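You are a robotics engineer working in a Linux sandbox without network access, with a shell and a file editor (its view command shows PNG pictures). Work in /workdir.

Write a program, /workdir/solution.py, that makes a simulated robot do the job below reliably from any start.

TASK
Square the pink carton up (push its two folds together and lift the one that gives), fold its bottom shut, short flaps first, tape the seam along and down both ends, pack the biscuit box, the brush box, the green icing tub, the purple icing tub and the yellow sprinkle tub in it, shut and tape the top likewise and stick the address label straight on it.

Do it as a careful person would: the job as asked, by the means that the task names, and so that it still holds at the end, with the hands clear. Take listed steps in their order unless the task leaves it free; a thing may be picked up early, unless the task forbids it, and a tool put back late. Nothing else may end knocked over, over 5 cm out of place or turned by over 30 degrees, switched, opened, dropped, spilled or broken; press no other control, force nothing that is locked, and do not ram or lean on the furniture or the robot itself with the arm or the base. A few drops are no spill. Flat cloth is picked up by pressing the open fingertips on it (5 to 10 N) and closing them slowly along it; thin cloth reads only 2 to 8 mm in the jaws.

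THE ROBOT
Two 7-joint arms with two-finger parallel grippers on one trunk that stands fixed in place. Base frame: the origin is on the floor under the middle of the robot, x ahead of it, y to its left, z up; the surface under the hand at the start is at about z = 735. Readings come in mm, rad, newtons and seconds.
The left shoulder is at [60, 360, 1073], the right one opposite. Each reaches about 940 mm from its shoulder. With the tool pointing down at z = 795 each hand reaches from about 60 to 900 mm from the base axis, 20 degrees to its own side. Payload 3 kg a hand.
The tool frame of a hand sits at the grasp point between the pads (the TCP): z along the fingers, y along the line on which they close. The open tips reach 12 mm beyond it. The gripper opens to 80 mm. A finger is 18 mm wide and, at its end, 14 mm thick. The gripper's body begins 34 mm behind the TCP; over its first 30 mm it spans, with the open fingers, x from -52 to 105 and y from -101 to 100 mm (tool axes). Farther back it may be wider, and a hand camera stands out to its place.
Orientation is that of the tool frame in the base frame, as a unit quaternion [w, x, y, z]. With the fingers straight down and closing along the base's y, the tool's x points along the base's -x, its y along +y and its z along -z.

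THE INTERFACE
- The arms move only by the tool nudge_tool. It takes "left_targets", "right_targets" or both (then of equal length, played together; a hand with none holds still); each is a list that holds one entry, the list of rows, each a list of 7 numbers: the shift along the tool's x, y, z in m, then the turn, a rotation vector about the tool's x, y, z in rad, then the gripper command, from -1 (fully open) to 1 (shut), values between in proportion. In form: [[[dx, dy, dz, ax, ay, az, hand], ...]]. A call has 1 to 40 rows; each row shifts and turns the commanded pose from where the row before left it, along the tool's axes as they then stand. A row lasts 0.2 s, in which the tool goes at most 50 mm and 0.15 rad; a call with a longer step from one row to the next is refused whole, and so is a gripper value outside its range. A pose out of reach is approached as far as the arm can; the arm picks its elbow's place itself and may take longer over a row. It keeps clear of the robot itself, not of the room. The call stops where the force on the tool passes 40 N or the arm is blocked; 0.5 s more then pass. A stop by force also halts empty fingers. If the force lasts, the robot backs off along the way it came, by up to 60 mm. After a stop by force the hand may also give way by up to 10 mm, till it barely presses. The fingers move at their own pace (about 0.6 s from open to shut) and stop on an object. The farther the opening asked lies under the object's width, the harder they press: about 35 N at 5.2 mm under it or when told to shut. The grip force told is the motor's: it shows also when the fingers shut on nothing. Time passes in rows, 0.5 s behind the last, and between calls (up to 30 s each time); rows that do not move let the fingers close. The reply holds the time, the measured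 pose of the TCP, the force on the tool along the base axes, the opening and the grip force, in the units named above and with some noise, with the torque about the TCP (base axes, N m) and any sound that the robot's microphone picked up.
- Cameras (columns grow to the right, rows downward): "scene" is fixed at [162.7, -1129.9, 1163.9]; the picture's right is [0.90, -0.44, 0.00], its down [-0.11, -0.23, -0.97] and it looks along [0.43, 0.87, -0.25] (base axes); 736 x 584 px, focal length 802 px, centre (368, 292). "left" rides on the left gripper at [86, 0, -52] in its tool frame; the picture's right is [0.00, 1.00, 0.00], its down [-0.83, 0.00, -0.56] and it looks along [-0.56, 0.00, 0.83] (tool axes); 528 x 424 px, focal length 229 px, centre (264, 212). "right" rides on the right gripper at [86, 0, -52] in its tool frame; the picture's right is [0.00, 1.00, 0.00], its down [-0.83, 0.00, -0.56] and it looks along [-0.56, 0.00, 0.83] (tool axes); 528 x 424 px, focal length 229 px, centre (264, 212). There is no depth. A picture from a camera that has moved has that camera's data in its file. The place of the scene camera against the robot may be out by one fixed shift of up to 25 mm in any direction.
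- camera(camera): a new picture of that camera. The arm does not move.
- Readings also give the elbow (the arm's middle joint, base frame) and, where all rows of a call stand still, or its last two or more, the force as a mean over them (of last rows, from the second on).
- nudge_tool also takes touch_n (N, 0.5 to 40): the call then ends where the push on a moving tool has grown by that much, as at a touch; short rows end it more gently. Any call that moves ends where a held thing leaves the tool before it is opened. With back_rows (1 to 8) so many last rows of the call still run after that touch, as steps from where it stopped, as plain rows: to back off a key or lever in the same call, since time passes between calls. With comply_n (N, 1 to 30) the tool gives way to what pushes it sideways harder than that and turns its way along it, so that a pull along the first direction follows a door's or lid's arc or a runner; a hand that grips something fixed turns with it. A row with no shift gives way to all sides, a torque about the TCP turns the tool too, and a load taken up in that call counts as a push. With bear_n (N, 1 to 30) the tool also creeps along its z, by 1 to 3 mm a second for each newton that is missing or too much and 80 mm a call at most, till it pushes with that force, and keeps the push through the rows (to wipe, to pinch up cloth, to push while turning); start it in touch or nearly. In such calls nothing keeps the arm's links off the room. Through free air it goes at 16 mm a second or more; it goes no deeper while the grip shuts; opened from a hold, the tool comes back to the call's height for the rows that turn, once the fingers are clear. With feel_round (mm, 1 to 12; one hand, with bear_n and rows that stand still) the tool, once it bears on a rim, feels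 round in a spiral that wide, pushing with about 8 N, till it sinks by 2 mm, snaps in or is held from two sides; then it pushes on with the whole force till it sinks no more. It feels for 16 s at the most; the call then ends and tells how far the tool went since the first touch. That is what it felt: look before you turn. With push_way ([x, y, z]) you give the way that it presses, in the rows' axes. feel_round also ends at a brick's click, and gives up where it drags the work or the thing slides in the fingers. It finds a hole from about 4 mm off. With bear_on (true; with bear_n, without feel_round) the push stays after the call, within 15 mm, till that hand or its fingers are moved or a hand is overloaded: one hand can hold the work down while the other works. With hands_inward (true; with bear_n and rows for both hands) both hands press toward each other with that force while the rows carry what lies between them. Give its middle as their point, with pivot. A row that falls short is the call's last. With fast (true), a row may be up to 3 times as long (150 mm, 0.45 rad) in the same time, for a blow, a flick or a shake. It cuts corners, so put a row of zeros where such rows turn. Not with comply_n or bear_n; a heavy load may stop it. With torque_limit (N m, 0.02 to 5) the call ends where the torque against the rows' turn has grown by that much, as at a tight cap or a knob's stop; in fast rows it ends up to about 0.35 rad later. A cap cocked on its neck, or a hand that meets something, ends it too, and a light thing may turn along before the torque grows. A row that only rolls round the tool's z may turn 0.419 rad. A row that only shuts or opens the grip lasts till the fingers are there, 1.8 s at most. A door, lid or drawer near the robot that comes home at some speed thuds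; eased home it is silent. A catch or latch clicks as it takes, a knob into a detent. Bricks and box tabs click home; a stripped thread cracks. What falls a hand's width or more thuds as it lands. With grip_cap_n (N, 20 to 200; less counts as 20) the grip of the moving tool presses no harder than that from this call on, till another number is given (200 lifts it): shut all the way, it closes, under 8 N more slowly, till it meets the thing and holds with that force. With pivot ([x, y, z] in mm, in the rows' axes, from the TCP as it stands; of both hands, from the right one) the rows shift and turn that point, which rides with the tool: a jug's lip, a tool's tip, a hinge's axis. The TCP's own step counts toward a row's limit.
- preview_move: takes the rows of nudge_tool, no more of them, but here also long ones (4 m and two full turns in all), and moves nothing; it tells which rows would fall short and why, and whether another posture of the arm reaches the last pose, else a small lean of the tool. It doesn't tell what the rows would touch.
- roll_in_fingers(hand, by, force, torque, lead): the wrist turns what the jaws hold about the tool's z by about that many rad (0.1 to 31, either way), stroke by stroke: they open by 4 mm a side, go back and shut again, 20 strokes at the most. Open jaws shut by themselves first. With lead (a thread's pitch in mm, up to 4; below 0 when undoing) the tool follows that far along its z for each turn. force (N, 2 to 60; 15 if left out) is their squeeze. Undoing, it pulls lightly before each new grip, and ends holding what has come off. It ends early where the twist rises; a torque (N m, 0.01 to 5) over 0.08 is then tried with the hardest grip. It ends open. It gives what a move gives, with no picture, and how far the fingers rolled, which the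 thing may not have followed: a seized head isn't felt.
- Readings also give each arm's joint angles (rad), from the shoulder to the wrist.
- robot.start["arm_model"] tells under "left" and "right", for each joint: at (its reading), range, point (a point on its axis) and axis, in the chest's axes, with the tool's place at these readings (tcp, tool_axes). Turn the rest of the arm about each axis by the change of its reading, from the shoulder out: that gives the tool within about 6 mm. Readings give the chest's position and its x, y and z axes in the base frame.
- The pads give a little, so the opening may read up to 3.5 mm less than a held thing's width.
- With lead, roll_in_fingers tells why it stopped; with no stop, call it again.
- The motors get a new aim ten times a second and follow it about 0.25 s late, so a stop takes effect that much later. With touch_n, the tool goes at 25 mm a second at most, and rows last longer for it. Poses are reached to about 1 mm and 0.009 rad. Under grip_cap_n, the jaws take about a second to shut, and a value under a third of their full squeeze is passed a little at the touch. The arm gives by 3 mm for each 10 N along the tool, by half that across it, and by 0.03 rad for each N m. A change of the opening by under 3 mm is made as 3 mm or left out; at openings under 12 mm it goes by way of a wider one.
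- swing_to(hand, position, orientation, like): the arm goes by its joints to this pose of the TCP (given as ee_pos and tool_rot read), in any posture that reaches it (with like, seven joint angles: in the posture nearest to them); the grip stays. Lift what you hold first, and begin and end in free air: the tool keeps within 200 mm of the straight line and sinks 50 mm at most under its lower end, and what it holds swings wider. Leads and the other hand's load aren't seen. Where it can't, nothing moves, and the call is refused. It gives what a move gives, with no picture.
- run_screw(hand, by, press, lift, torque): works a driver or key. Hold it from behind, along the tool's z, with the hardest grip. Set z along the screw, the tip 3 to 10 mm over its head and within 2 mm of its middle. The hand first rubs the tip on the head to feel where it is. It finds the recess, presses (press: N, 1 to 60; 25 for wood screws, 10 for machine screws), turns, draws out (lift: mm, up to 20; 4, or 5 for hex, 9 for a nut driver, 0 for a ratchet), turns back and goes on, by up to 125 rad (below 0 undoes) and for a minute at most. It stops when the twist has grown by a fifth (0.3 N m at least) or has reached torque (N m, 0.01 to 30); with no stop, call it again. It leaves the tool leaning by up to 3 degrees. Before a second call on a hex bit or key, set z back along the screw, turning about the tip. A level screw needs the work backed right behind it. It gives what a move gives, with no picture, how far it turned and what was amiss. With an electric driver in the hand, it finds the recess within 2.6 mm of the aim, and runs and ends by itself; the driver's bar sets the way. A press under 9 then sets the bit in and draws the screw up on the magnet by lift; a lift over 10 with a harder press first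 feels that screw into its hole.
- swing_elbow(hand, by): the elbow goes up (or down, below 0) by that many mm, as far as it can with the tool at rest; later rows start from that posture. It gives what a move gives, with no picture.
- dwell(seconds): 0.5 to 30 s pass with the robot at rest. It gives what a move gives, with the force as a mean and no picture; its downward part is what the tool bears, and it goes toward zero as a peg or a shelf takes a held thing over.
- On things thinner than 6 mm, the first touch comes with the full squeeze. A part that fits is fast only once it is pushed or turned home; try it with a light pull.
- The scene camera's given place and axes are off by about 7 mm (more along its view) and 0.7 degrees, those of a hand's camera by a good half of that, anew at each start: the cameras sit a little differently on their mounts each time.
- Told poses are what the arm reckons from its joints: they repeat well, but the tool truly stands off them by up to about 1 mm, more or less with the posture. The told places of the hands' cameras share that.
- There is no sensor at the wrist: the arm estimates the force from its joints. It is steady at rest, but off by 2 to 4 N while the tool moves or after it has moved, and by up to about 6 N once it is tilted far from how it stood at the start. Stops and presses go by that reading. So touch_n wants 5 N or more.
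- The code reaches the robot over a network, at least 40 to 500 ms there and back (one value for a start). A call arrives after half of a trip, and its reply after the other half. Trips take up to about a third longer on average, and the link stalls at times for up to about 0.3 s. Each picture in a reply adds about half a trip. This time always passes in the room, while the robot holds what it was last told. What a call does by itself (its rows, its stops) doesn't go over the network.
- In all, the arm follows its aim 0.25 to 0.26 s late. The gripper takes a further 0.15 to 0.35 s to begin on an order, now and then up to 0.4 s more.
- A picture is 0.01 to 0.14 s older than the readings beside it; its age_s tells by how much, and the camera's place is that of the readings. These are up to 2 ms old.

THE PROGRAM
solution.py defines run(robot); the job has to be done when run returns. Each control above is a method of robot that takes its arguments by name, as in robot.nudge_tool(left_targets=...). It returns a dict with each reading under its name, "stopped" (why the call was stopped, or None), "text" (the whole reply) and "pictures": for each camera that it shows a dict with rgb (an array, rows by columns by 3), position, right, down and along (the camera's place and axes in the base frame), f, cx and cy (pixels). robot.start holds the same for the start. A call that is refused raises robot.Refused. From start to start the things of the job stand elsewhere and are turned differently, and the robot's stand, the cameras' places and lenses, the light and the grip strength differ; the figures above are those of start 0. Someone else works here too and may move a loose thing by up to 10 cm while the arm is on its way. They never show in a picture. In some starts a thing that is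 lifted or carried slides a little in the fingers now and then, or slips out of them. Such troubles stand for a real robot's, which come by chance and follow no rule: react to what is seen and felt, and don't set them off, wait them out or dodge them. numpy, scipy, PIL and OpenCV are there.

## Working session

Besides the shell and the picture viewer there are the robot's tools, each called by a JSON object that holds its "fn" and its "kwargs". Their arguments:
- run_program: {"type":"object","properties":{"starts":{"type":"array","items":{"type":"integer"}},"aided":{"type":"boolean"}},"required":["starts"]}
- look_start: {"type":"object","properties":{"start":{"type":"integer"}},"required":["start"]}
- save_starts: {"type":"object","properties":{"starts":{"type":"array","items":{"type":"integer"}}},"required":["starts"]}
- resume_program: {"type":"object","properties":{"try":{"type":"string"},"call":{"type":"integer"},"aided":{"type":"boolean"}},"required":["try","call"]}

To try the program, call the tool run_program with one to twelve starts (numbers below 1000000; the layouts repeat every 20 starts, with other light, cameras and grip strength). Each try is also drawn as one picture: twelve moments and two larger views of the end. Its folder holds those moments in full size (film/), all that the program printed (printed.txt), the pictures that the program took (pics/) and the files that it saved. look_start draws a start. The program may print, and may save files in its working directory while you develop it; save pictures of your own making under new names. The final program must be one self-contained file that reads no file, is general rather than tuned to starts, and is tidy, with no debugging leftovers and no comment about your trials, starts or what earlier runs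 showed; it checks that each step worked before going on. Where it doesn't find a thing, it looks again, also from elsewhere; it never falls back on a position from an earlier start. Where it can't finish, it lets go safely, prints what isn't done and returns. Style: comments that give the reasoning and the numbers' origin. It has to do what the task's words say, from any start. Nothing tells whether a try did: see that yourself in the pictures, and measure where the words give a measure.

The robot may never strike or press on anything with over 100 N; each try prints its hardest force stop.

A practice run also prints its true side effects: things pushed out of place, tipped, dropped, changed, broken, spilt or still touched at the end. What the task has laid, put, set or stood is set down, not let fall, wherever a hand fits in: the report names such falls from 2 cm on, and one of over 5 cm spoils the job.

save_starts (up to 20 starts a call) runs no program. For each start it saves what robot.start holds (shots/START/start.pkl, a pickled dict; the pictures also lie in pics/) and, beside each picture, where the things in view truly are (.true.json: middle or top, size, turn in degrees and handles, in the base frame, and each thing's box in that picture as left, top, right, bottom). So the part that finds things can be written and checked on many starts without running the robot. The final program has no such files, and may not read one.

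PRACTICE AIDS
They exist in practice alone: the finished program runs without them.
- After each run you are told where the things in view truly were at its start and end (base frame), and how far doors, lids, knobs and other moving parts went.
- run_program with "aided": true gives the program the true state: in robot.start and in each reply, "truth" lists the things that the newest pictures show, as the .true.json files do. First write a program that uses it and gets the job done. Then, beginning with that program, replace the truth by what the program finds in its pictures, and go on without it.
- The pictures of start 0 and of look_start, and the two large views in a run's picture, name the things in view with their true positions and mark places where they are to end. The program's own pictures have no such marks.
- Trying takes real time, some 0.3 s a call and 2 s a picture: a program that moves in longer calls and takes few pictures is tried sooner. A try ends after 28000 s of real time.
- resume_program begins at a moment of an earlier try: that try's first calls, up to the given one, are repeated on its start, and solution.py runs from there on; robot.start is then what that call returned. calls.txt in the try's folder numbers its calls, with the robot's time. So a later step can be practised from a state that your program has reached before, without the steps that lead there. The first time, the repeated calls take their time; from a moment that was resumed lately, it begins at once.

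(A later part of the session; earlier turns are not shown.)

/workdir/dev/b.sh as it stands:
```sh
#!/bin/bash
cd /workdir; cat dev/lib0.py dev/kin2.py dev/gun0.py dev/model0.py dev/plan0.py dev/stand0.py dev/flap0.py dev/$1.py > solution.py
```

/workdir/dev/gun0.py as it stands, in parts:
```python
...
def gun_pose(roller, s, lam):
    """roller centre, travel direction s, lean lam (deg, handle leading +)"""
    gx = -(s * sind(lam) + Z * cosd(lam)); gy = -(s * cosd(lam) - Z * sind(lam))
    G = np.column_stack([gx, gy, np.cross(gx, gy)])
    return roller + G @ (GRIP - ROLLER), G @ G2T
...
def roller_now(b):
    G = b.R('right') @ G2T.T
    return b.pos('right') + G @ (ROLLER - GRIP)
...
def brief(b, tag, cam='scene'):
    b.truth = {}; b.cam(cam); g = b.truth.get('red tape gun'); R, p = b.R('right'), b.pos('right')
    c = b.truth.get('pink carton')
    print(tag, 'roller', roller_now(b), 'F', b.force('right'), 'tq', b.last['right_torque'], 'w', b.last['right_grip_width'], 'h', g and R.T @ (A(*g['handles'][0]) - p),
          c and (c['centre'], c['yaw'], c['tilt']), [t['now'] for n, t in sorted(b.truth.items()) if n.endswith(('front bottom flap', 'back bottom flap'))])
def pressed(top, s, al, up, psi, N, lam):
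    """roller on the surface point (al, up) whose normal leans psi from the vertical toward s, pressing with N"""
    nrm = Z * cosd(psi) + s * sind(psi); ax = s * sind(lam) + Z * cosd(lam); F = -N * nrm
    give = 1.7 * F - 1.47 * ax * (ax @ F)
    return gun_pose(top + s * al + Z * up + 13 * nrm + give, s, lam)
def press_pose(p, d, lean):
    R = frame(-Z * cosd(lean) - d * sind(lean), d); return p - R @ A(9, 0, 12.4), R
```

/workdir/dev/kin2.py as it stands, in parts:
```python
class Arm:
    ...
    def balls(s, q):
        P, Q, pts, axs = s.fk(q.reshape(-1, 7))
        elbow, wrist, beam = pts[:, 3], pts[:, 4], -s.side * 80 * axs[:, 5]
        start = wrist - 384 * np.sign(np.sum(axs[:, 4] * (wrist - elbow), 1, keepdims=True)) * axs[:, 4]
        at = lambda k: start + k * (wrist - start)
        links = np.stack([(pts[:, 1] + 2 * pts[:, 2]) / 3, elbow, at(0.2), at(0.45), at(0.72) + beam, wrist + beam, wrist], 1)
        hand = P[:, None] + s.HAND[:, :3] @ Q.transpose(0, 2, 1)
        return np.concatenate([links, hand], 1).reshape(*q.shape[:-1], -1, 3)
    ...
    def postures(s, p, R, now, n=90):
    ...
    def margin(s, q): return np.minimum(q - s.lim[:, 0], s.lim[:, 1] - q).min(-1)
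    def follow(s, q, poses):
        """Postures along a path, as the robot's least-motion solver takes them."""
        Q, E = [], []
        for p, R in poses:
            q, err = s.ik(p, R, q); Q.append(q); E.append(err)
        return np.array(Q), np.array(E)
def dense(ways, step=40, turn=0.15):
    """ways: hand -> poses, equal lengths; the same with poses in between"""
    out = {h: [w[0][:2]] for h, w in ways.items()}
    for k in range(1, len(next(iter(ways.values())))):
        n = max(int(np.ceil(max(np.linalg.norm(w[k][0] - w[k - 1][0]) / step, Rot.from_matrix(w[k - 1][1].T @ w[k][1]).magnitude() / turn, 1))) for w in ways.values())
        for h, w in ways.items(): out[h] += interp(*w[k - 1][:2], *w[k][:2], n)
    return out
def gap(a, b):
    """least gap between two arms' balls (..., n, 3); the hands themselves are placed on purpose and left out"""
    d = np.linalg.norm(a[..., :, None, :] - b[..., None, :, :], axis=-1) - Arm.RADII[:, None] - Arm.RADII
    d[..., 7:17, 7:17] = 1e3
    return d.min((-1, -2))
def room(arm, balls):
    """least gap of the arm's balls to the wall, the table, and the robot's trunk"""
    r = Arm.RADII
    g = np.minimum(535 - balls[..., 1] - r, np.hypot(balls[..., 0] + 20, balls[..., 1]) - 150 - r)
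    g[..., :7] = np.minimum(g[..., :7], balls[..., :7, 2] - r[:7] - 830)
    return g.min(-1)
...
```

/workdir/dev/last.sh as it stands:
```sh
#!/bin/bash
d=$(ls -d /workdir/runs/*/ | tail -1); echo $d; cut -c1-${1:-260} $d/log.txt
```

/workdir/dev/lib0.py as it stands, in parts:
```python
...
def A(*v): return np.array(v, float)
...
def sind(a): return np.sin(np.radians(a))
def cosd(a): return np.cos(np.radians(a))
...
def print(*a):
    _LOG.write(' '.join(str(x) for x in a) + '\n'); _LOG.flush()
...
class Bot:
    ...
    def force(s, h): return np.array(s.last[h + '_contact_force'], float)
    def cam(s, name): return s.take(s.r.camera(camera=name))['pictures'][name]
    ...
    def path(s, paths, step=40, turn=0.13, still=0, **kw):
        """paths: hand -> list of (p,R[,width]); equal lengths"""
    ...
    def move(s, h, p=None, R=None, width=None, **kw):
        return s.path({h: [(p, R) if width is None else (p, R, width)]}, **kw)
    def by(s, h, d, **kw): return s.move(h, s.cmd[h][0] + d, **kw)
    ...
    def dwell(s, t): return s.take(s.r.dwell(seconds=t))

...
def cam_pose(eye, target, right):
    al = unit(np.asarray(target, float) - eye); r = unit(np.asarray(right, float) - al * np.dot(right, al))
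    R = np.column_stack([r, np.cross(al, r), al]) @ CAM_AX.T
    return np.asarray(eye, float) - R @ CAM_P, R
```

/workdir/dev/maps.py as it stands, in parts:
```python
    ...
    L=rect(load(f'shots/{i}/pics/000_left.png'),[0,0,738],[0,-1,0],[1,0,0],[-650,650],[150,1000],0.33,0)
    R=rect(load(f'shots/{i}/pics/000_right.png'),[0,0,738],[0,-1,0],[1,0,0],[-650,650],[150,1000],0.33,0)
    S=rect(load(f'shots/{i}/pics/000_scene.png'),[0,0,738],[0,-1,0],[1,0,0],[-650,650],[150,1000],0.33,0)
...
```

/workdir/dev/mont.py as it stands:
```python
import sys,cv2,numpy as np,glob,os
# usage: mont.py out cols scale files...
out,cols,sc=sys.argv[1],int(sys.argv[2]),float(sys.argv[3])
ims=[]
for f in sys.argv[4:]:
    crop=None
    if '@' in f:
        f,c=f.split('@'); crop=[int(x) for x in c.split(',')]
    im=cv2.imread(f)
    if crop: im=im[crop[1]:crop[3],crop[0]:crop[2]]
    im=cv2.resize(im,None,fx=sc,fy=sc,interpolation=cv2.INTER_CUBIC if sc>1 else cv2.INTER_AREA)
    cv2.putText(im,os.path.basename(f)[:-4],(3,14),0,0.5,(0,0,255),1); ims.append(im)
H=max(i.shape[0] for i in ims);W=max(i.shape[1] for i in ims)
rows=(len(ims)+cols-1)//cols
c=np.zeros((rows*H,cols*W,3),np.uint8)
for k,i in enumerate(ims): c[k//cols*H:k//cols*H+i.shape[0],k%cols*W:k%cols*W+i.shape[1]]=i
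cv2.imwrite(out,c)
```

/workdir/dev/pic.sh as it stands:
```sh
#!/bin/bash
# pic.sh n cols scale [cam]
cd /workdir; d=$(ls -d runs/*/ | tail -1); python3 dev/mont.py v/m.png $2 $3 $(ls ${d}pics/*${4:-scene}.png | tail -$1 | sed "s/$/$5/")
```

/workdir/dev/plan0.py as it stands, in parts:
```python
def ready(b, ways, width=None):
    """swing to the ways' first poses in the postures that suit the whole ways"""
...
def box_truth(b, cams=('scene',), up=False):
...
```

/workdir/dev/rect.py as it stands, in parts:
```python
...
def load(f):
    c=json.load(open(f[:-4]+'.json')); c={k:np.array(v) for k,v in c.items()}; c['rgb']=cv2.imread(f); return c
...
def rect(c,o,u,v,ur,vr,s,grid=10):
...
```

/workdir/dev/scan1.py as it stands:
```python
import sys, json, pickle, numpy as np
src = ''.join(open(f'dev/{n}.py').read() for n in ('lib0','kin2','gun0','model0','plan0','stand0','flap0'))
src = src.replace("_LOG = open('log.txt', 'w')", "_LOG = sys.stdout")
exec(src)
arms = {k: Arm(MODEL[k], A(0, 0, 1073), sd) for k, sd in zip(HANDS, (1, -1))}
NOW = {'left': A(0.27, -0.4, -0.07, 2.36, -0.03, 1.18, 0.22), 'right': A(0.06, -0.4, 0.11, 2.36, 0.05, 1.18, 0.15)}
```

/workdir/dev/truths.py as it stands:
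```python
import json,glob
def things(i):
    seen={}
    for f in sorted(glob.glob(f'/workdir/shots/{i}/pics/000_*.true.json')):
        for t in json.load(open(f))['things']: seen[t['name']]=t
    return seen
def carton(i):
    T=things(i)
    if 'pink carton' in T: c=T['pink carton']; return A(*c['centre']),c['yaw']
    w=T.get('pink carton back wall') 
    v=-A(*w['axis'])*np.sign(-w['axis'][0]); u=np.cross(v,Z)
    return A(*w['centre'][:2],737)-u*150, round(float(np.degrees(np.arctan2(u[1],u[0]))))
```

View /workdir/v/m.png

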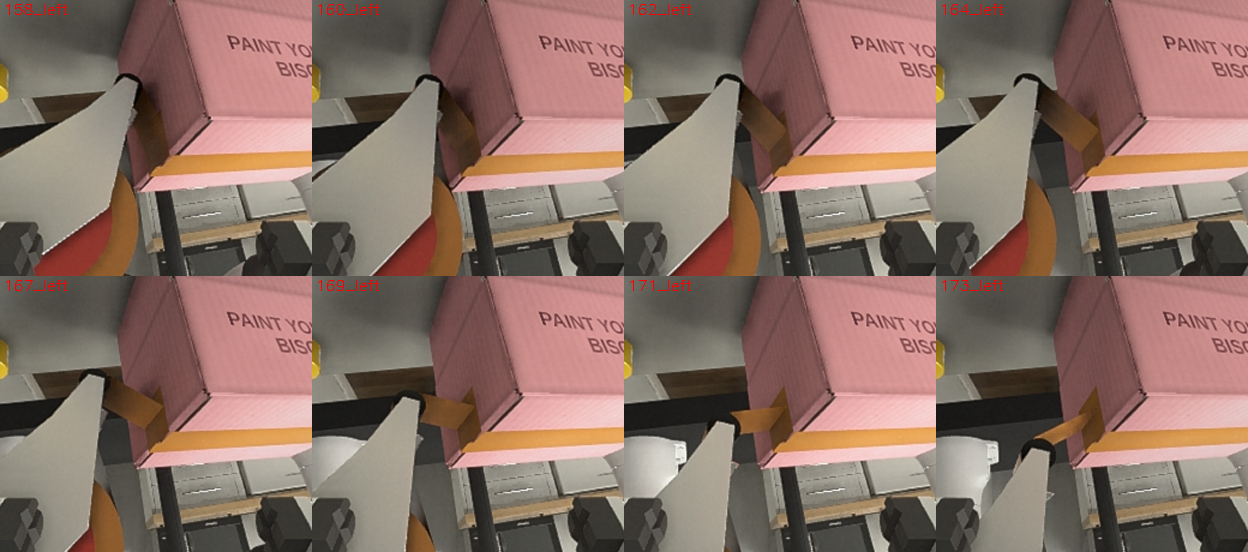

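```bash
cd /workdir; cat > dev/e16.py <<'EOF'
def run(robot):
    b = Bot(robot)
    C, a, n = box_truth(b); s = -a; top = C + Z * 3
    G = lambda *x: pressed(top, s, *x); side = -np.cross(Z, s)
    L = 65
    P = lambda al, up, lam=L: gun_pose(top + s * al + Z * up, s, lam)
    def say(tag):
        b.dwell(1); print(tag, roller_now(b), b.force('right'), b.last['right_torque'], b.last['right_grip_width'], b.force('left'))
    b.move('right', *G(102, 0, 0, 5, 53), step=3)
    b.path({'right': [P(116, 5, 53), P(121, 0, 53), P(121, -6, L)]}, step=2, turn=0.05); say('out')
    for al in (116, 113, 110, 107):
        b.move('right', *P(al, -6), step=3); say(al)
    b.move('right', *P(119, -6), step=3); b.move('right', *P(119, -45), step=5); say('down')
    for al in (116, 113, 110, 107, 104, 101, 98, 95):
        b.move('right', *P(al, -45), step=3); say(al)
    b.move('right', *P(119, -45), step=3, still=2); brief(b, 'off')
    b.by('left', Z * 60 + side * 40, step=15); b.by('left', side * 80, step=15)
    ready(b, {'left': [cam_pose(top + s * 190 + side * 200 + Z * 70, top + s * 110 - Z * 30, -s)]})
    b.move('right', *P(148, -35, 55), step=3, turn=0.05, still=2); brief(b, 'off', 'left')
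EOF
dev/b.sh e16
```

```text
(no output)
```

{"fn": "resume_program", "kwargs": {"try": "runs/033_start4", "call": 110, "aided": true}}

```text
start 4: the program ran to its end; ended at 312 s after 38 calls; force stops 0; side effects: parcel gun is still touched; picture: runs/042_start4/film.png
truly, at the start (base frame, mm): pink carton middle [505.0, 48.0, 737.0], turned -88.0 degrees; biscuit box middle [765.0, 119.0, 752.0], turned -30.0 degrees; pink carton inside top [460.0, 46.0, 813.0], turned -88.0 degrees; brush box middle [735.0, -85.0, 745.0], turned -105.0 degrees; green icing tub middle [747.0, -213.0, 753.0], turned -69.0 degrees; purple icing tub middle [537.0, 416.0, 753.0], turned -84.0 degrees; yellow sprinkle tub middle [409.0, 281.0, 753.0], turned -60.0 degrees; address label middle [744.0, 262.0, 810.0], turned -62.0 degrees; pink carton back top flap middle [600.0, -98.0, 746.0], turned to 0.0 degrees (shut 90.0, open 0.0); pink carton right top flap middle [597.0, -128.0, 739.0], turned to -0.0 degrees (shut 90.0, open 0.0); pink carton back wall middle [511.0, -102.0, 746.0], turned to 178.0 degrees (shut 90.0, open 0.0); pink carton right wall middle [513.0, -132.0, 739.0], turned to 2.0 degrees (shut 90.0, open 0.0); pink carton back bottom flap middle [423.0, -106.0, 746.0], turned to 0.0 degrees (shut 90.0, open 0.0); pink carton right bottom flap middle [428.0, -136.0, 739.0], turned to -0.0 degrees (shut 90.0, open 0.0); pink carton front top flap middle [594.0, 52.0, 737.0], turned to 0.0 degrees (shut 90.0, open 0.0); red tape gun middle [541.0, -348.0, 764.0], turned 9.0 degrees
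truly, at the end (base frame, mm): pink carton middle [385.0, 15.0, 861.0], turned -103.0 degrees; biscuit box middle [765.0, 119.0, 752.0], turned -30.0 degrees; pink carton inside top [460.0, -2.0, 906.0], turned -103.0 degrees; brush box middle [735.0, -85.0, 745.0], turned -105.0 degrees; green icing tub middle [747.0, -213.0, 753.0], turned -69.0 degrees; yellow sprinkle tub middle [409.0, 281.0, 753.0], turned -60.0 degrees; address label middle [744.0, 262.0, 810.0], turned -62.0 degrees; red tape gun middle [508.0, 231.0, 990.0], turned -107.0 degrees; pink carton left bottom flap middle [474.0, 63.0, 908.0], turned to 90.0 degrees (shut 90.0, open 0.0); pink carton left wall middle [484.0, 100.0, 861.0], turned to 88.3 degrees (shut 90.0, open 0.0); pink carton back bottom flap middle [497.0, -15.0, 912.0], turned to 90.3 degrees (shut 90.0, open 0.0); pink carton back wall middle [534.0, -23.0, 861.0], turned to 91.7 degrees (shut 90.0, open 0.0); pink carton front bottom flap middle [422.0, 7.0, 912.0], turned to 90.3 degrees (shut 90.0, open 0.0); pink carton left top flap middle [484.0, 100.0, 777.0], turned to 0.0 degrees (shut 90.0, open 0.0); pink carton right bottom flap middle [445.0, -72.0, 899.0], turned to 103.8 degrees (shut 90.0, open 0.0); pink carton back top flap middle [533.0, -23.0, 773.0], turned to 1.7 degrees (shut 90.0, open 0.0)
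truly, parts that move: pink carton back top flap turns from 90 (shut) to 0 (open) degrees: 0 at the start, 0 to 2 on the way, 1.7 at the end; pink carton right top flap turns from 90 (shut) to 0 (open) degrees: -0 at the start, -0 to -0 on the way, -0 at the end; pink carton back wall turns from 90 (shut) to 0 (open) degrees: 178 at the start, 91.7 to 178 on the way, 91.7 at the end; pink carton right wall turns from 90 (shut) to 0 (open) degrees: 2 at the start, 2 to 88.3 on the way, 88.3 at the end; pink carton back bottom flap turns from 90 (shut) to 0 (open) degrees: 0 at the start, 0 to 90.5 on the way, 90.3 at the end; pink carton right bottom flap turns from 90 (shut) to 0 (open) degrees: -0 at the start, -0 to 103.9 on the way, 103.8 at the end; pink carton front top flap turns from 90 (shut) to 0 (open) degrees: 0 at the start, 0 to 0 on the way, 0 at the end; pink carton front bottom flap turns from 90 (shut) to 0 (open) degrees: 90.4 at the start, 90.3 to 90.4 on the way, 90.3 at the end
```

```bash
cd /workdir; dev/last.sh 130 | tail -32; dev/pic.sh 1 1 2 left @140,100,400,330
```

```text
/workdir/runs/042_start4/
box [458.   -3.4 911.5] -103.0 90 bbf=90.5 btf=1.9 bw=91.7 fbf=90.4 lbf=92.1 lw=88.3 rbf=103.9 rw=88.3
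out [484.9 117.5 906.4] [ 0.  -0.9 -4.5] [0.39, 0.04, 0.37] 22.1 [-0.5  2.9 15.4]
116 [485.  113.9 905.1] [ 0.6 -0.3 -3.7] [0.41, 0.19, 0.26] 22.1 [-0.1  2.9 15.3]
113 [483.9 113.1 904.2] [ 0.5  1.3 -3.1] [0.81, 0.08, 0.44] 22.1 [-0.3  2.5 15.4]
   >> heard: rip
110 [483.4 109.9 904.2] [ 1.2  2.4 -4.8] [0.72, 0.0, 0.24] 22.7 [-0.4  2.4 15.4]
   >> heard: rip
107 [482.8 107.5 903.6] [ 1.5  3.  -3.5] [0.84, 0.14, 0.24] 23.0 [-0.6  1.7 15.3]
down [484.  116.3 868.1] [ 0.7 -1.9 -3. ] [0.54, 0.23, 0.38] 23.0 [-0.5  2.2 15.2]
116 [483.6 113.8 867.5] [ 1.  -1.  -4.2] [0.42, 0.15, 0.27] 23.0 [-0.6  2.3 15.4]
113 [483.2 110.8 867.3] [ 1.1 -2.  -4.1] [0.41, 0.19, 0.28] 23.0 [-0.5  1.9 15.3]
110 [482.6 107.5 867.1] [ 1.4 -1.  -4.8] [0.45, 0.1, 0.2] 23.0 [-0.6  2.2 15.3]
107 [482.7 107.5 865.6] [ 1.   3.  -4.2] [0.8, 0.04, 0.15] 23.0 [-0.4  1.7 15.1]
104 [482.2 105.6 864.8] [ 0.1  2.8 -4.2] [0.93, -0.1, 0.39] 23.2 [-0.5  1.6 15.3]
101 [482.  102.6 864.8] [ 0.4  3.6 -2.4] [1.07, 0.1, 0.39] 23.8 [-0.3  1.4 15.2]
98 [481.5  99.4 864.9] [ 2.2  3.6 -3.7] [0.95, 0.03, 0.22] 24.4 [-0.4  1.2 15.3]
95 [480.2  96.8 863.8] [ 1.3  3.5 -3.9] [1.03, -0.07, 0.36] 24.9 [-0.5  1.  15.3]
off roller [484.3 115.7 867.9] F [ 0.3 -2.7 -3.8] tq [0.52, 0.08, 0.45] w 24.9 h [ 36.2   5.6 -13.7] ([384.0, 15.0, 861.0], -103.0
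ready left 0.78 [0.21, 0.46, 0.11, 1.63, 0.28, 1.5, -2.87]
off roller [491.1 144.7 878. ] F [-0.2 -0.2 -3.4] tq [0.44, 0.2, 0.14] w 24.9 h [ 35.8   5.  -12.8] ([385.0, 15.0, 861.0], -103.0,
```

View /workdir/v/m.png

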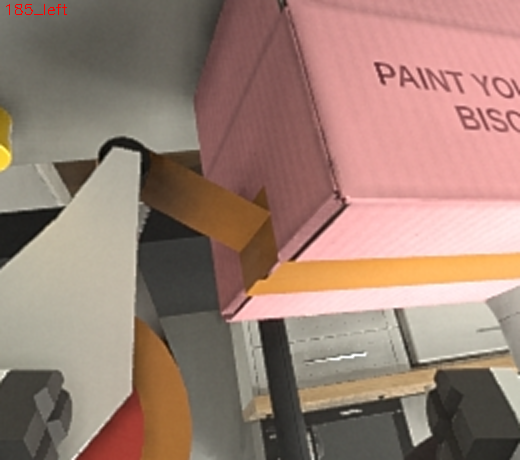

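```bash
cd /workdir; python3 - <<'EOF'
s=open('dev/e16.py').read()
i=s.index("    for al in (116, 113, 110, 107):"); j=s.index("    b.move('right', *P(119, -45), step=3, still=2); brief(b, 'off')")
s=s[:i]+"""    for al, up in ((109, -6), (108, -12), (106, -18), (104, -24), (102, -30), (100, -36), (98, -42), (96, -48)):
        b.move('right', *P(al, up), step=2); say((al, up))
"""+s[j:]
open('dev/e16.py','w').write(s)
EOF
dev/b.sh e16
```

```text
(no output)
```

{"fn": "resume_program", "kwargs": {"try": "runs/033_start4", "call": 110, "aided": true}}

```text
start 4: the program ran to its end; ended at 301 s after 27 calls; force stops 0; side effects: parcel gun is still touched; picture: runs/043_start4/film.png
truly, at the start (base frame, mm): pink carton middle [505.0, 48.0, 737.0], turned -88.0 degrees; biscuit box middle [765.0, 119.0, 752.0], turned -30.0 degrees; pink carton inside top [460.0, 46.0, 813.0], turned -88.0 degrees; brush box middle [735.0, -85.0, 745.0], turned -105.0 degrees; green icing tub middle [747.0, -213.0, 753.0], turned -69.0 degrees; purple icing tub middle [537.0, 416.0, 753.0], turned -84.0 degrees; yellow sprinkle tub middle [409.0, 281.0, 753.0], turned -60.0 degrees; address label middle [744.0, 262.0, 810.0], turned -62.0 degrees; pink carton back top flap middle [600.0, -98.0, 746.0], turned to 0.0 degrees (shut 90.0, open 0.0); pink carton right top flap middle [597.0, -128.0, 739.0], turned to -0.0 degrees (shut 90.0, open 0.0); pink carton back wall middle [511.0, -102.0, 746.0], turned to 178.0 degrees (shut 90.0, open 0.0); pink carton right wall middle [513.0, -132.0, 739.0], turned to 2.0 degrees (shut 90.0, open 0.0); pink carton back bottom flap middle [423.0, -106.0, 746.0], turned to 0.0 degrees (shut 90.0, open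 0.0); pink carton right bottom flap middle [428.0, -136.0, 739.0], turned to -0.0 degrees (shut 90.0, open 0.0); pink carton front top flap middle [594.0, 52.0, 737.0], turned to 0.0 degrees (shut 90.0, open 0.0); red tape gun middle [541.0, -348.0, 764.0], turned 9.0 degrees
truly, at the end (base frame, mm): pink carton middle [386.0, 16.0, 861.0], turned -103.0 degrees; biscuit box middle [765.0, 119.0, 752.0], turned -30.0 degrees; pink carton inside top [460.0, -2.0, 906.0], turned -103.0 degrees; brush box middle [735.0, -85.0, 745.0], turned -105.0 degrees; green icing tub middle [747.0, -213.0, 753.0], turned -69.0 degrees; yellow sprinkle tub middle [409.0, 281.0, 753.0], turned -60.0 degrees; address label middle [744.0, 262.0, 810.0], turned -62.0 degrees; red tape gun middle [508.0, 231.0, 990.0], turned -107.0 degrees; pink carton left bottom flap middle [475.0, 63.0, 908.0], turned to 90.4 degrees (shut 90.0, open 0.0); pink carton left wall middle [484.0, 100.0, 861.0], turned to 88.3 degrees (shut 90.0, open 0.0); pink carton back bottom flap middle [497.0, -14.0, 912.0], turned to 90.4 degrees (shut 90.0, open 0.0); pink carton back wall middle [534.0, -23.0, 861.0], turned to 91.7 degrees (shut 90.0, open 0.0); pink carton front bottom flap middle [423.0, 7.0, 912.0], turned to 90.3 degrees (shut 90.0, open 0.0); pink carton left top flap middle [484.0, 100.0, 777.0], turned to 0.0 degrees (shut 90.0, open 0.0); pink carton right bottom flap middle [445.0, -72.0, 899.0], turned to 103.8 degrees (shut 90.0, open 0.0); pink carton back top flap middle [533.0, -23.0, 773.0], turned to 1.9 degrees (shut 90.0, open 0.0)
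truly, parts that move: pink carton back top flap turns from 90 (shut) to 0 (open) degrees: 0 at the start, 0 to 2 on the way, 1.9 at the end; pink carton right top flap turns from 90 (shut) to 0 (open) degrees: -0 at the start, -0 to -0 on the way, -0 at the end; pink carton back wall turns from 90 (shut) to 0 (open) degrees: 178 at the start, 91.7 to 178 on the way, 91.7 at the end; pink carton right wall turns from 90 (shut) to 0 (open) degrees: 2 at the start, 2 to 88.3 on the way, 88.3 at the end; pink carton back bottom flap turns from 90 (shut) to 0 (open) degrees: 0 at the start, 0 to 90.5 on the way, 90.4 at the end; pink carton right bottom flap turns from 90 (shut) to 0 (open) degrees: -0 at the start, -0 to 103.9 on the way, 103.8 at the end; pink carton front top flap turns from 90 (shut) to 0 (open) degrees: 0 at the start, 0 to 0 on the way, 0 at the end; pink carton front bottom flap turns from 90 (shut) to 0 (open) degrees: 90.4 at the start, 90.3 to 90.4 on the way, 90.3 at the end
```

```bash
cd /workdir; dev/last.sh 130 | tail -32; dev/pic.sh 1 1 2 left @140,100,400,330
```

```text
/workdir/runs/043_start4/
box [458.   -3.4 911.5] -103.0 90 bbf=90.5 btf=1.9 bw=91.7 fbf=90.4 lbf=92.1 lw=88.3 rbf=103.9 rw=88.3
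out [484.9 117.5 906.4] [ 0.  -0.9 -4.5] [0.39, 0.04, 0.37] 22.1 [-0.5  2.9 15.4]
   >> heard: rip
(109, -6) [482.5 108.8 903.2] [ 2.   3.5 -3.5] [0.85, 0.03, 0.16] 22.7 [-0.4  2.2 15.2]
(108, -12) [481.9 108.8 896.4] [ 3.   1.5 -3.6] [1.02, 0.05, 0.33] 22.7 [-0.5  2.1 15.3]
(106, -18) [481.9 106.6 891.7] [ 2.2  1.3 -2.9] [1.03, 0.06, 0.44] 23.0 [-0.4  1.9 15.3]
   >> heard: rip
(104, -24) [481.2 105.7 886. ] [ 1.4  0.8 -2.3] [1.12, 0.0, 0.66] 23.2 [-0.4  1.5 15.2]
(102, -30) [481.  103.9 879.6] [ 1.1  3.3 -2.9] [1.02, -0.07, 0.54] 23.5 [-0.2  1.3 15.2]
(100, -36) [480.5 101.3 874. ] [ 0.2  4.2 -1.6] [1.06, 0.01, 0.54] 24.1 [-0.4  1.4 15.2]
(98, -42) [480.3 100.1 868. ] [ 1.9  3.  -2.3] [1.1, 0.02, 0.46] 24.1 [-0.3  1.  15.1]
(96, -48) [479.7  98.3 861.8] [ 1.3  3.6 -2.3] [1.14, -0.05, 0.47] 24.4 [-0.5  0.7 15.2]
off roller [483.  115.9 867.5] F [ 1.2 -2.1 -2.9] tq [0.6, 0.14, 0.42] w 24.6 h [ 36.5   5.1 -13.4] ([384.0, 15.0, 861.0], -103.0,
ready left 0.78 [0.21, 0.46, 0.11, 1.63, 0.28, 1.5, -2.87]
off roller [489.9 145.2 878. ] F [ 0.  -1.6 -4.2] tq [0.33, 0.08, 0.29] w 24.4 h [ 36.1   4.4 -13.4] ([386.0, 16.0, 861.0], -103.0
```

View /workdir/v/m.png

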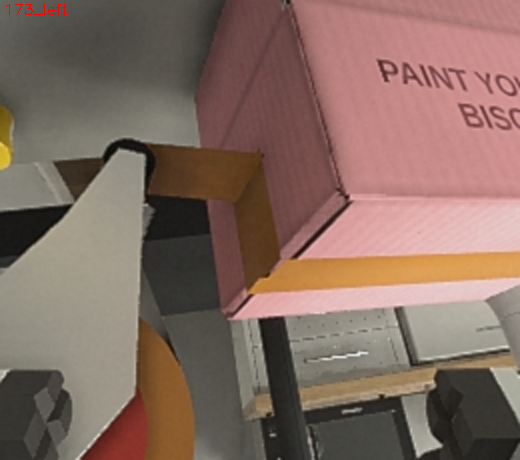

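```bash
cd /workdir; cat > dev/e16.py <<'EOF'
def run(robot):
    b = Bot(robot)
    C, a, n = box_truth(b); s = -a; top = C + Z * 3
    G = lambda *x: pressed(top, s, *x); side = -np.cross(Z, s)
    L = 65
    P = lambda al, up, lam=L: gun_pose(top + s * al + Z * up, s, lam)
    def say(tag):
        b.dwell(1); print(tag, roller_now(b), b.force('right'), b.last['right_torque'], b.last['right_grip_width'], b.force('left'))
    b.move('right', *G(102, 0, 0, 5, 53), step=3)
    b.path({'right': [P(116, 5, 53), P(121, 0, 53), P(121, -6, L)]}, step=2, turn=0.05); say('out')
    b.path({'right': [P(109, -6), P(96, -48)]}, step=2); say('down')
    for lam in (55, 48, 44, 40, 36, 32, 28):
        b.move('right', *P(108, -50, lam), step=2, turn=0.04); say(lam)
    b.move('right', *P(125, -50, 40), step=3, still=2); brief(b, 'off')
    b.by('left', Z * 60 + side * 40, step=15); b.by('left', side * 80, step=15)
    ready(b, {'left': [cam_pose(top + s * 190 + side * 200 + Z * 70, top + s * 110 - Z * 30, -s)]})
    b.move('right', *P(148, -35, 55), step=3, turn=0.05, still=2); brief(b, 'off', 'left')
    for k in range(5):
        b.move('right', *P(148, 30 * k, 45 - 5 * k), step=5); say(k)
    b.cam('left')
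EOF
dev/b.sh e16
```

```text
(no output)
```

{"fn": "resume_program", "kwargs": {"try": "runs/033_start4", "call": 110, "aided": true}}

```text
start 4: the program ran to its end; ended at 334 s after 38 calls; force stops 0; side effects: parcel gun is still touched; picture: runs/044_start4/film.png
truly, at the start (base frame, mm): pink carton middle [505.0, 48.0, 737.0], turned -88.0 degrees; biscuit box middle [765.0, 119.0, 752.0], turned -30.0 degrees; pink carton inside top [460.0, 46.0, 813.0], turned -88.0 degrees; brush box middle [735.0, -85.0, 745.0], turned -105.0 degrees; green icing tub middle [747.0, -213.0, 753.0], turned -69.0 degrees; purple icing tub middle [537.0, 416.0, 753.0], turned -84.0 degrees; yellow sprinkle tub middle [409.0, 281.0, 753.0], turned -60.0 degrees; address label middle [744.0, 262.0, 810.0], turned -62.0 degrees; pink carton back top flap middle [600.0, -98.0, 746.0], turned to 0.0 degrees (shut 90.0, open 0.0); pink carton right top flap middle [597.0, -128.0, 739.0], turned to -0.0 degrees (shut 90.0, open 0.0); pink carton back wall middle [511.0, -102.0, 746.0], turned to 178.0 degrees (shut 90.0, open 0.0); pink carton right wall middle [513.0, -132.0, 739.0], turned to 2.0 degrees (shut 90.0, open 0.0); pink carton back bottom flap middle [423.0, -106.0, 746.0], turned to 0.0 degrees (shut 90.0, open 0.0); pink carton right bottom flap middle [428.0, -136.0, 739.0], turned to -0.0 degrees (shut 90.0, open 0.0); pink carton front top flap middle [594.0, 52.0, 737.0], turned to 0.0 degrees (shut 90.0, open 0.0); red tape gun middle [541.0, -348.0, 764.0], turned 9.0 degrees
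truly, at the end (base frame, mm): pink carton middle [386.0, 17.0, 861.0], turned -103.0 degrees; biscuit box middle [765.0, 119.0, 752.0], turned -30.0 degrees; pink carton inside top [461.0, -1.0, 906.0], turned -103.0 degrees; brush box middle [735.0, -85.0, 745.0], turned -105.0 degrees; green icing tub middle [747.0, -213.0, 753.0], turned -69.0 degrees; yellow sprinkle tub middle [409.0, 281.0, 753.0], turned -60.0 degrees; address label middle [744.0, 262.0, 810.0], turned -62.0 degrees; red tape gun middle [501.0, 193.0, 1088.0], turned -105.0 degrees; pink carton left bottom flap middle [475.0, 64.0, 908.0], turned to 90.0 degrees (shut 90.0, open 0.0); pink carton left wall middle [485.0, 101.0, 861.0], turned to 88.3 degrees (shut 90.0, open 0.0); pink carton back bottom flap middle [497.0, -14.0, 912.0], turned to 90.3 degrees (shut 90.0, open 0.0); pink carton back wall middle [534.0, -23.0, 861.0], turned to 91.7 degrees (shut 90.0, open 0.0); pink carton front bottom flap middle [423.0, 8.0, 912.0], turned to 90.3 degrees (shut 90.0, open 0.0); pink carton left top flap middle [485.0, 101.0, 777.0], turned to 0.0 degrees (shut 90.0, open 0.0); pink carton right bottom flap middle [445.0, -71.0, 899.0], turned to 103.8 degrees (shut 90.0, open 0.0); pink carton back top flap middle [533.0, -23.0, 773.0], turned to 1.8 degrees (shut 90.0, open 0.0)
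truly, parts that move: pink carton back top flap turns from 90 (shut) to 0 (open) degrees: 0 at the start, 0 to 2 on the way, 1.8 at the end; pink carton right top flap turns from 90 (shut) to 0 (open) degrees: -0 at the start, -0 to -0 on the way, -0 at the end; pink carton back wall turns from 90 (shut) to 0 (open) degrees: 178 at the start, 91.7 to 178 on the way, 91.7 at the end; pink carton right wall turns from 90 (shut) to 0 (open) degrees: 2 at the start, 2 to 88.3 on the way, 88.3 at the end; pink carton back bottom flap turns from 90 (shut) to 0 (open) degrees: 0 at the start, 0 to 90.5 on the way, 90.3 at the end; pink carton right bottom flap turns from 90 (shut) to 0 (open) degrees: -0 at the start, -0 to 103.9 on the way, 103.8 at the end; pink carton front top flap turns from 90 (shut) to 0 (open) degrees: 0 at the start, 0 to 0 on the way, 0 at the end; pink carton front bottom flap turns from 90 (shut) to 0 (open) degrees: 90.4 at the start, 90.3 to 90.4 on the way, 90.3 at the end
```

```bash
cd /workdir; dev/last.sh 130 | tail -32; dev/pic.sh 2 2 2 left @140,100,400,330
```

```text
/workdir/runs/044_start4/
box [458.   -3.4 911.5] -103.0 90 bbf=90.5 btf=1.9 bw=91.7 fbf=90.4 lbf=92.1 lw=88.3 rbf=103.9 rw=88.3
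out [484.9 117.5 906.4] [ 0.  -0.9 -4.5] [0.39, 0.04, 0.37] 22.1 [-0.5  2.9 15.4]
   >> heard: rip, rip
down [480.7  98.6 861.6] [ 1.3  3.2 -4. ] [1.04, 0.02, 0.28] 24.4 [-0.5  1.6 15.5]
55 [482.  107.7 861.3] [-0.4 -0.8 -3.5] [0.47, 0.01, 0.32] 24.4 [-0.5  1.8 15.3]
48 [482.1 106.9 861.5] [ 0.1 -2.4 -5.4] [0.36, -0.02, 0.38] 24.4 [-0.5  1.9 15.2]
44 [481.  107.7 861.9] [ 0.7 -1.2 -5. ] [0.33, 0.09, 0.14] 24.4 [-0.3  1.9 15.2]
40 [480.8 108.3 861.7] [ 0.2 -1.8 -4.6] [0.43, 0.03, 0.35] 24.1 [-0.3  1.7 15.2]
36 [481.8 109.4 861.9] [ 0.4  1.3 -2.4] [0.54, -0.04, 0.44] 23.8 [-0.3  1.4 15.2]
32 [482.3 112.4 862.6] [2.9 3.5 0.4] [0.85, -0.04, 0.51] 23.8 [-0.5  1.  15.1]
28 [483.5 115.  864.1] [2.2 6.7 3. ] [0.88, -0.13, 0.28] 23.8 [-0.4  0.7 15. ]
off roller [485.5 125.9 860.9] F [ 0.1 -1.9 -3.4] tq [0.38, -0.05, 0.44] w 23.0 h [ 34.8   2.4 -14. ] ([384.0, 15.0, 861.0], -103.
   >> left hand out of reach, approached as far as the arm can: row 5 (row 5: the arm would meet the other arm; short by 13.0 mm a
ready left 0.74 [0.18, 0.47, 0.15, 1.63, 0.26, 1.5, -2.85]
off roller [491.4 147.  876.6] F [-0.1 -2.7 -4.3] tq [0.46, 0.01, 0.34] w 23.0 h [ 35.5   2.2 -14.2] ([386.0, 17.0, 861.0], -103.0
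0 [490.6 146.2 912.5] [ 1.1 -1.8 -4.4] [0.41, 0.07, 0.18] 23.0 [ 0.  -1.  -1.8]
1 [490.8 145.6 942.7] [ 0.6 -1.1 -4.8] [0.16, 0.03, 0.2] 23.0 [ 0.1 -1.1 -1.9]
   >> right hand out of reach, approached as far as the arm can: row 4 (row 4: the arm would meet the other arm; short by 5.0 mm a
2 [491.1 145.8 952.2] [ 0.6 -2.2 -3.4] [0.39, 0.06, 0.44] 23.0 [-0.5 -1.  -1.4]
   >> right hand out of reach, approached as far as the arm can: row 1 (row 1: the arm would meet the other arm; short by 5.0 mm a
3 [491.  145.8 952.1] [ 0.6 -2.3 -3.4] [0.39, 0.06, 0.45] 23.0 [-0.5 -1.  -1.5]
   >> right hand out of reach, approached as far as the arm can: row 1 (row 1: the arm would meet the other arm; short by 5.0 mm a
4 [491.1 145.8 952.1] [ 0.6 -2.3 -3.5] [0.4, 0.06, 0.45] 23.0 [-0.6 -1.  -1.4]
```

View /workdir/v/m.png

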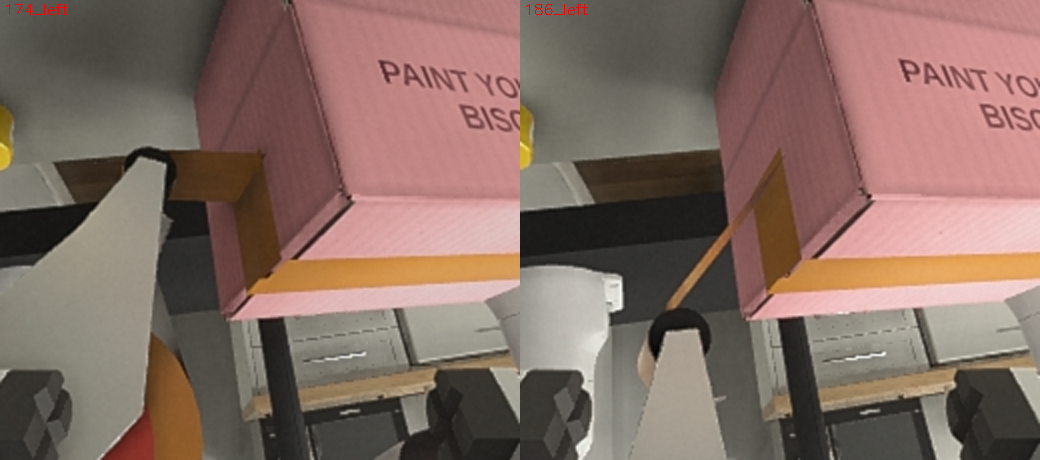

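```bash
cd /workdir; cat > /tmp/t2.py <<'EOF'
exec(open('dev/rect.py').read()); A=lambda *v:np.array(v,float); Z=A(0,0,1)
exec(open('dev/truths.py').read())
ims=[]
for i in range(20):
    T=things(i); g=T['red tape gun']; c,y=carton(i)
    cam=load(f'shots/{i}/pics/000_right.png'); a=np.radians(g['yaw']); u=A(np.cos(a),np.sin(a),0); v=np.cross(Z,u); o=A(*g['handles'][0])
    cu=A(np.cos(np.radians(y)),np.sin(np.radians(y)),0); mid=c+cu*75
    print(i,'flat mid',mid[:2].round(),y,'gun handle',o[:2],g['yaw'],'roll',(o+u*133+v*27.4)[:2].round(), 'feeder',T['address label']['centre'][:2], ' '.join(f"{n[:3]}{[int(x) for x in T[n]['centre'][:2]]}".replace(' ','') for n in ('biscuit box','brush box','green icing tub','purple icing tub','yellow sprinkle tub') if n in T))
    if i in (0,11,17): ims.append(rect(cam,o+Z*10,u,v,(-70,130),(-50,70),2.6,10))
cv2.imwrite('v/m.png',np.hstack(ims))
EOF
python3 /tmp/t2.py
```

```text
0 flat mid [ 563. -127.] -108.0 gun handle [ 544. -407.] 3.0 roll [ 675. -373.] feeder [811.0, 202.0] bis[786,44] bru[792,-124] gre[752,-253] pur[564,355] yel[658,207]
1 flat mid [447. -19.] -83.0 gun handle [ 432. -304.] 13.0 roll [ 555. -247.] feeder [575.0, 345.0] bis[682,77] bru[627,212] gre[692,-3] pur[405,297] yel[390,446]
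2 flat mid [515.  40.] -90.0 gun handle [ 465. -319.] 10.0 roll [ 591. -269.] feeder [630.0, 345.0] bis[782,221] bru[704,-9] gre[723,-145] pur[518,286] yel[407,414]
3 flat mid [551. -25.] -108 gun handle [ 519. -402.] 4.0 roll [ 650. -365.] feeder [728.0, 268.0] bis[783,119] bru[743,-155] gre[659,-251] pur[682,390] yel[530,249]
4 flat mid [508. -27.] -88.0 gun handle [ 452. -381.] 9.0 roll [ 579. -333.] feeder [744.0, 262.0] bis[765,119] bru[735,-85] gre[747,-213] pur[537,416] yel[409,281]
5 flat mid [578. -62.] -93.0 gun handle [ 502. -341.] 4.0 roll [ 633. -304.] feeder [642.0, 274.0] bis[791,118] bru[781,-79] gre[745,-205] pur[542,406] yel[443,236]Traceback (most recent call last):
  File "/tmp/t2.py", line 5, in <module>
    T=things(i); g=T['red tape gun']; c,y=carton(i)
                   ~^^^^^^^^^^^^^^^^
KeyError: 'red tape gun'
```

View /workdir/v/m.png

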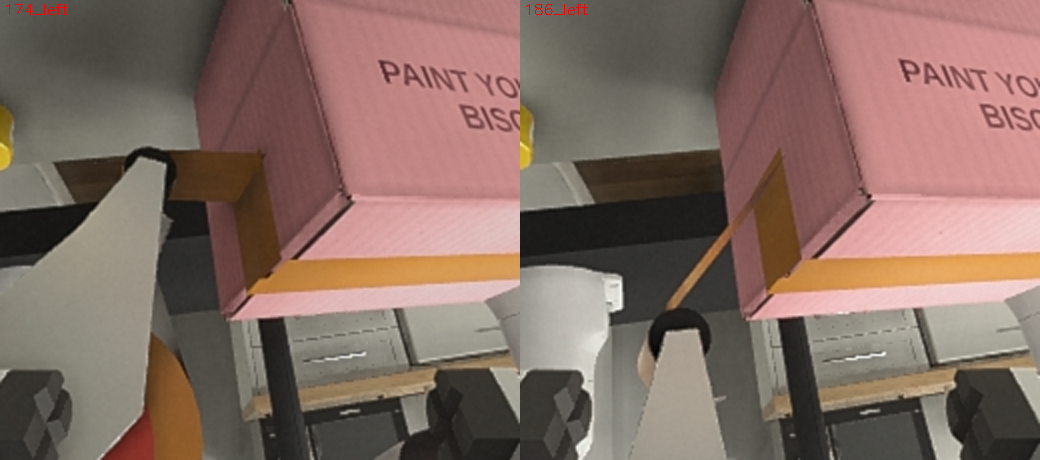

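```bash
cd /workdir; sed -i "s/T=things(i); g=T\['red tape gun'\]; c,y=carton(i)/T=things(i); g=T.get('red tape gun',{'yaw':0,'handles':[[0,0,0]]}); T.setdefault('address label',{'centre':[0,0]}); c,y=carton(i)/" /tmp/t2.py; python3 /tmp/t2.py | tail -14
```

```text
6 flat mid [393. -40.] -95.0 gun handle [0. 0.] 0 roll [133.  27.] feeder [560.0, 237.0] bis[680,30] bru[573,-107] gre[527,-233] pur[413,226] yel[327,216]
7 flat mid [ 499. -111.] -99.0 gun handle [ 439. -401.] 3.0 roll [ 570. -367.] feeder [636.0, 270.0] bis[737,85] bru[689,-72] gre[684,-264] pur[487,361] yel[449,212]
8 flat mid [515. -20.] -64.0 gun handle [ 472. -429.] 9.0 roll [ 599. -381.] feeder [726.0, 233.0] bis[813,81] bru[711,24] gre[657,-261] pur[635,215] yel[439,226]
9 flat mid [478. -83.] -101.0 gun handle [0. 0.] 0 roll [133.  27.] feeder [590.0, 284.0] bis[481,167] bru[648,-118] gre[659,-236] pur[345,348] yel[465,302]
10 flat mid [513. -67.] -77.0 gun handle [0. 0.] 0 roll [133.  27.] feeder [662.0, 273.0] bis[721,78] bru[739,-78] gre[715,-246] pur[460,202] yel[556,318]
11 flat mid [634. -54.] -98.0 gun handle [ 547. -414.] 6.0 roll [ 676. -373.] feeder [695.0, 291.0] bis[847,70] bru[799,-85] gre[801,-210] pur[530,242] yel[503,333]
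12 flat mid [561.  -4.] -80.0 gun handle [0. 0.] 0 roll [133.  27.] feeder [770.0, 215.0] bis[745,45] bru[736,-158] gre[635,-241] pur[547,243] yel[845,29]
13 flat mid [505. -91.] -106.0 gun handle [0. 0.] 0 roll [133.  27.] feeder [711.0, 234.0] bis[769,68] bru[716,-93] gre[666,-256] pur[544,392] yel[416,156]
14 flat mid [415. -60.] -90.0 gun handle [ 365. -419.] 10.0 roll [ 491. -369.] feeder [530.0, 245.0] bis[661,51] bru[590,-120] gre[623,-237] pur[318,321] yel[319,161]
15 flat mid [489. -44.] -71.0 gun handle [0. 0.] 0 roll [133.  27.] feeder [619.0, 203.0] bis[791,139] bru[687,-148] gre[700,18] pur[416,316] yel[632,316]
16 flat mid [490.   2.] -100.0 gun handle [0. 0.] 0 roll [133.  27.] feeder [665.0, 294.0] bis[702,145] bru[689,-49] gre[655,-196] pur[492,252] yel[506,416]
17 flat mid [632. -32.] -99.0 gun handle [ 587. -388.] 8.0 roll [ 715. -342.] feeder [748.0, 240.0] bis[807,80] bru[803,-70] gre[792,-231] pur[619,228] yel[535,241]
18 flat mid [ 504. -101.] -92.0 gun handle [ 469. -395.] 6.0 roll [ 598. -354.] feeder [551.0, 240.0] bis[736,146] bru[713,-104] gre[726,-247] pur[403,214] yel[437,345]
19 flat mid [502. -19.] -81.0 gun handle [0. 0.] 0 roll [133.  27.] feeder [601.0, 339.0] bis[749,93] bru[660,215] gre[748,-41] pur[399,284] yel[519,215]
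```

View /workdir/v/m.png

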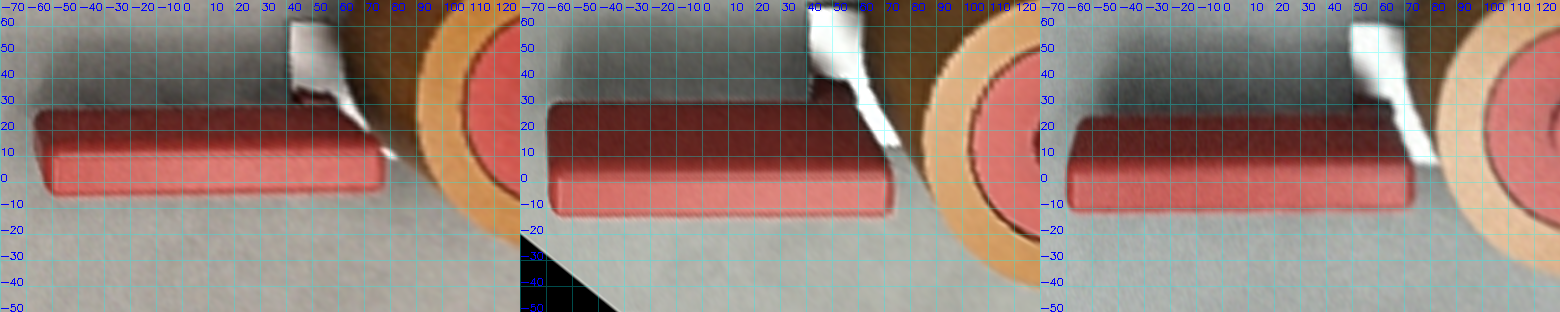

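```bash
cd /workdir; cat > /tmp/t1.py <<'EOF'
exec(open('dev/scan1.py').read())
import time
def ev(cx,cy,az,zt,L):
    top=A(cx,cy,zt); s=A(cosd(az),sind(az),0); side=-np.cross(Z,s)
    P = lambda al, up, lam: gun_pose(top + s * al + Z * up, s, lam)
    g1=[P(-170,60,0),P(-135,-45,0),P(-115,-45,5),P(-115,10,5),P(10,10,10)]
    g2=[P(10,10,10),P(100,10,15),P(98,10,L)]
    g3=[P(98,10,L),P(125,0,L),P(115,-52,L),P(120,-68,38),P(150,-60,45)]
    R=arms['right']; q=R.postures(*g1[0],NOW['right'])
    if not len(q): return 'none'
    D=[dense({'r':g})['r'] for g in (g1,g2,g3)]
    Q,E=R.follow(q,sum(D,[])); B=R.balls(Q)
    sc=np.minimum(R.margin(Q).min(0)-10*np.maximum(E.max(0)-0.01,0), (np.hypot(B[...,0]+20,B[...,1])-150-R.RADII).min((0,2))/100)
    stretch=Q[:,:,3].min(0)
    Lf=arms['left']
    def left(w,Br):
        ql=Lf.postures(*w[0],NOW['left'])
        if not len(ql): return np.full(len(q),-9.)
        Ql,El=Lf.follow(ql,dense({'l':w})['l']); Bl=Lf.balls(Ql)
        sl=np.minimum(Lf.margin(Ql).min(0)-10*np.maximum(El.max(0)-0.01,0),room(Lf,Bl).min(0)/100)
        top_=np.argsort(-sl)[:14]
        g=gap(Bl[-1][top_][None,:,None],Br[::2,None]).min(0)/100
        return np.minimum(sl[top_,None],g).max(0)
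    s1=left([press_pose(top+s*82+Z*60,s,0),press_pose(top+s*82,s,0),press_pose(top+s*82,s,58)],B[:len(D[0])])
    best=np.full(len(q),-9.)
    for ang,lean in ((20,20),(45,30)):
        h=press_pose(top+side*62-s*10-Z*9,side*cosd(ang)+s*sind(ang),lean)
        best=np.maximum(best,left([(h[0]+Z*100+side*30,h[1]),h],B[-len(D[2]):]))
    tot=np.minimum(np.minimum(sc,s1),best); i=np.argmax(tot)
    return '%5.2f(%4.1f %3.1f)'%(tot[i],sc[i],stretch[i])
t=time.time()
for zt in (914.5,843):
  for cx in (430,500,590):
    for az in (90,100,110):
        print(zt,cx,az,[ev(cx,cy,az,zt,75) for cy in (-30,-70,-110)])
print(time.time()-t)
EOF
python3 /tmp/t1.py
```

```text
914.5 430 90 [' 0.12( 0.1 1.3)', ' 0.11( 0.1 1.5)', ' 0.08( 0.1 1.7)']
914.5 430 100 [' 0.03( 0.0 1.6)', ' 0.02( 0.0 1.7)', '-0.05(-0.1 1.9)']
914.5 430 110 ['-0.18(-0.2 1.8)', '-0.33(-0.3 2.0)', '-0.47(-0.5 2.1)']
914.5 500 90 [' 0.38( 0.4 1.2)', ' 0.33( 0.3 1.4)', ' 0.31( 0.3 1.6)']
914.5 500 100 [' 0.20( 0.2 1.5)', ' 0.09( 0.1 1.7)', ' 0.05( 0.0 1.8)']
914.5 500 110 [' 0.39( 0.4 1.8)', ' 0.29( 0.3 1.9)', ' 0.16( 0.2 2.1)']
914.5 590 90 [' 0.33( 0.3 0.9)', ' 0.17( 0.3 1.2)', '-9.00(-7.8 0.3)']
914.5 590 100 [' 0.42( 0.4 1.3)', ' 0.39( 0.4 1.5)', ' 0.31( 0.4 1.7)']
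914.5 590 110 [' 0.38( 0.4 1.7)', ' 0.37( 0.4 1.8)', ' 0.35( 0.3 2.0)']
843 430 90 [' 0.15( 0.2 1.2)', ' 0.09( 0.1 1.4)', ' 0.05( 0.0 1.6)']
843 430 100 [' 0.11( 0.1 1.5)', ' 0.06( 0.1 1.7)', '-0.04(-0.0 1.9)']
843 430 110 ['-0.17(-0.2 1.8)', '-0.33(-0.3 1.9)', '-0.46(-0.5 2.1)']
843 500 90 [' 0.24( 0.2 1.1)', ' 0.28( 0.3 1.3)', ' 0.14( 0.1 1.5)']
843 500 100 [' 0.21( 0.2 1.4)', ' 0.17( 0.2 1.6)', ' 0.14( 0.1 1.8)']
843 500 110 [' 0.15( 0.2 1.7)', ' 0.15( 0.2 1.9)', ' 0.16( 0.2 2.0)']
843 590 90 [' 0.28( 0.3 0.6)', ' 0.26( 0.3 1.1)', ' 0.18( 0.2 1.3)']
843 590 100 [' 0.21( 0.2 1.3)', ' 0.17( 0.2 1.5)', ' 0.17( 0.2 1.7)']
843 590 110 [' 0.18( 0.2 1.6)', ' 0.18( 0.2 1.8)', ' 0.19( 0.2 1.9)']
11.458231925964355
```

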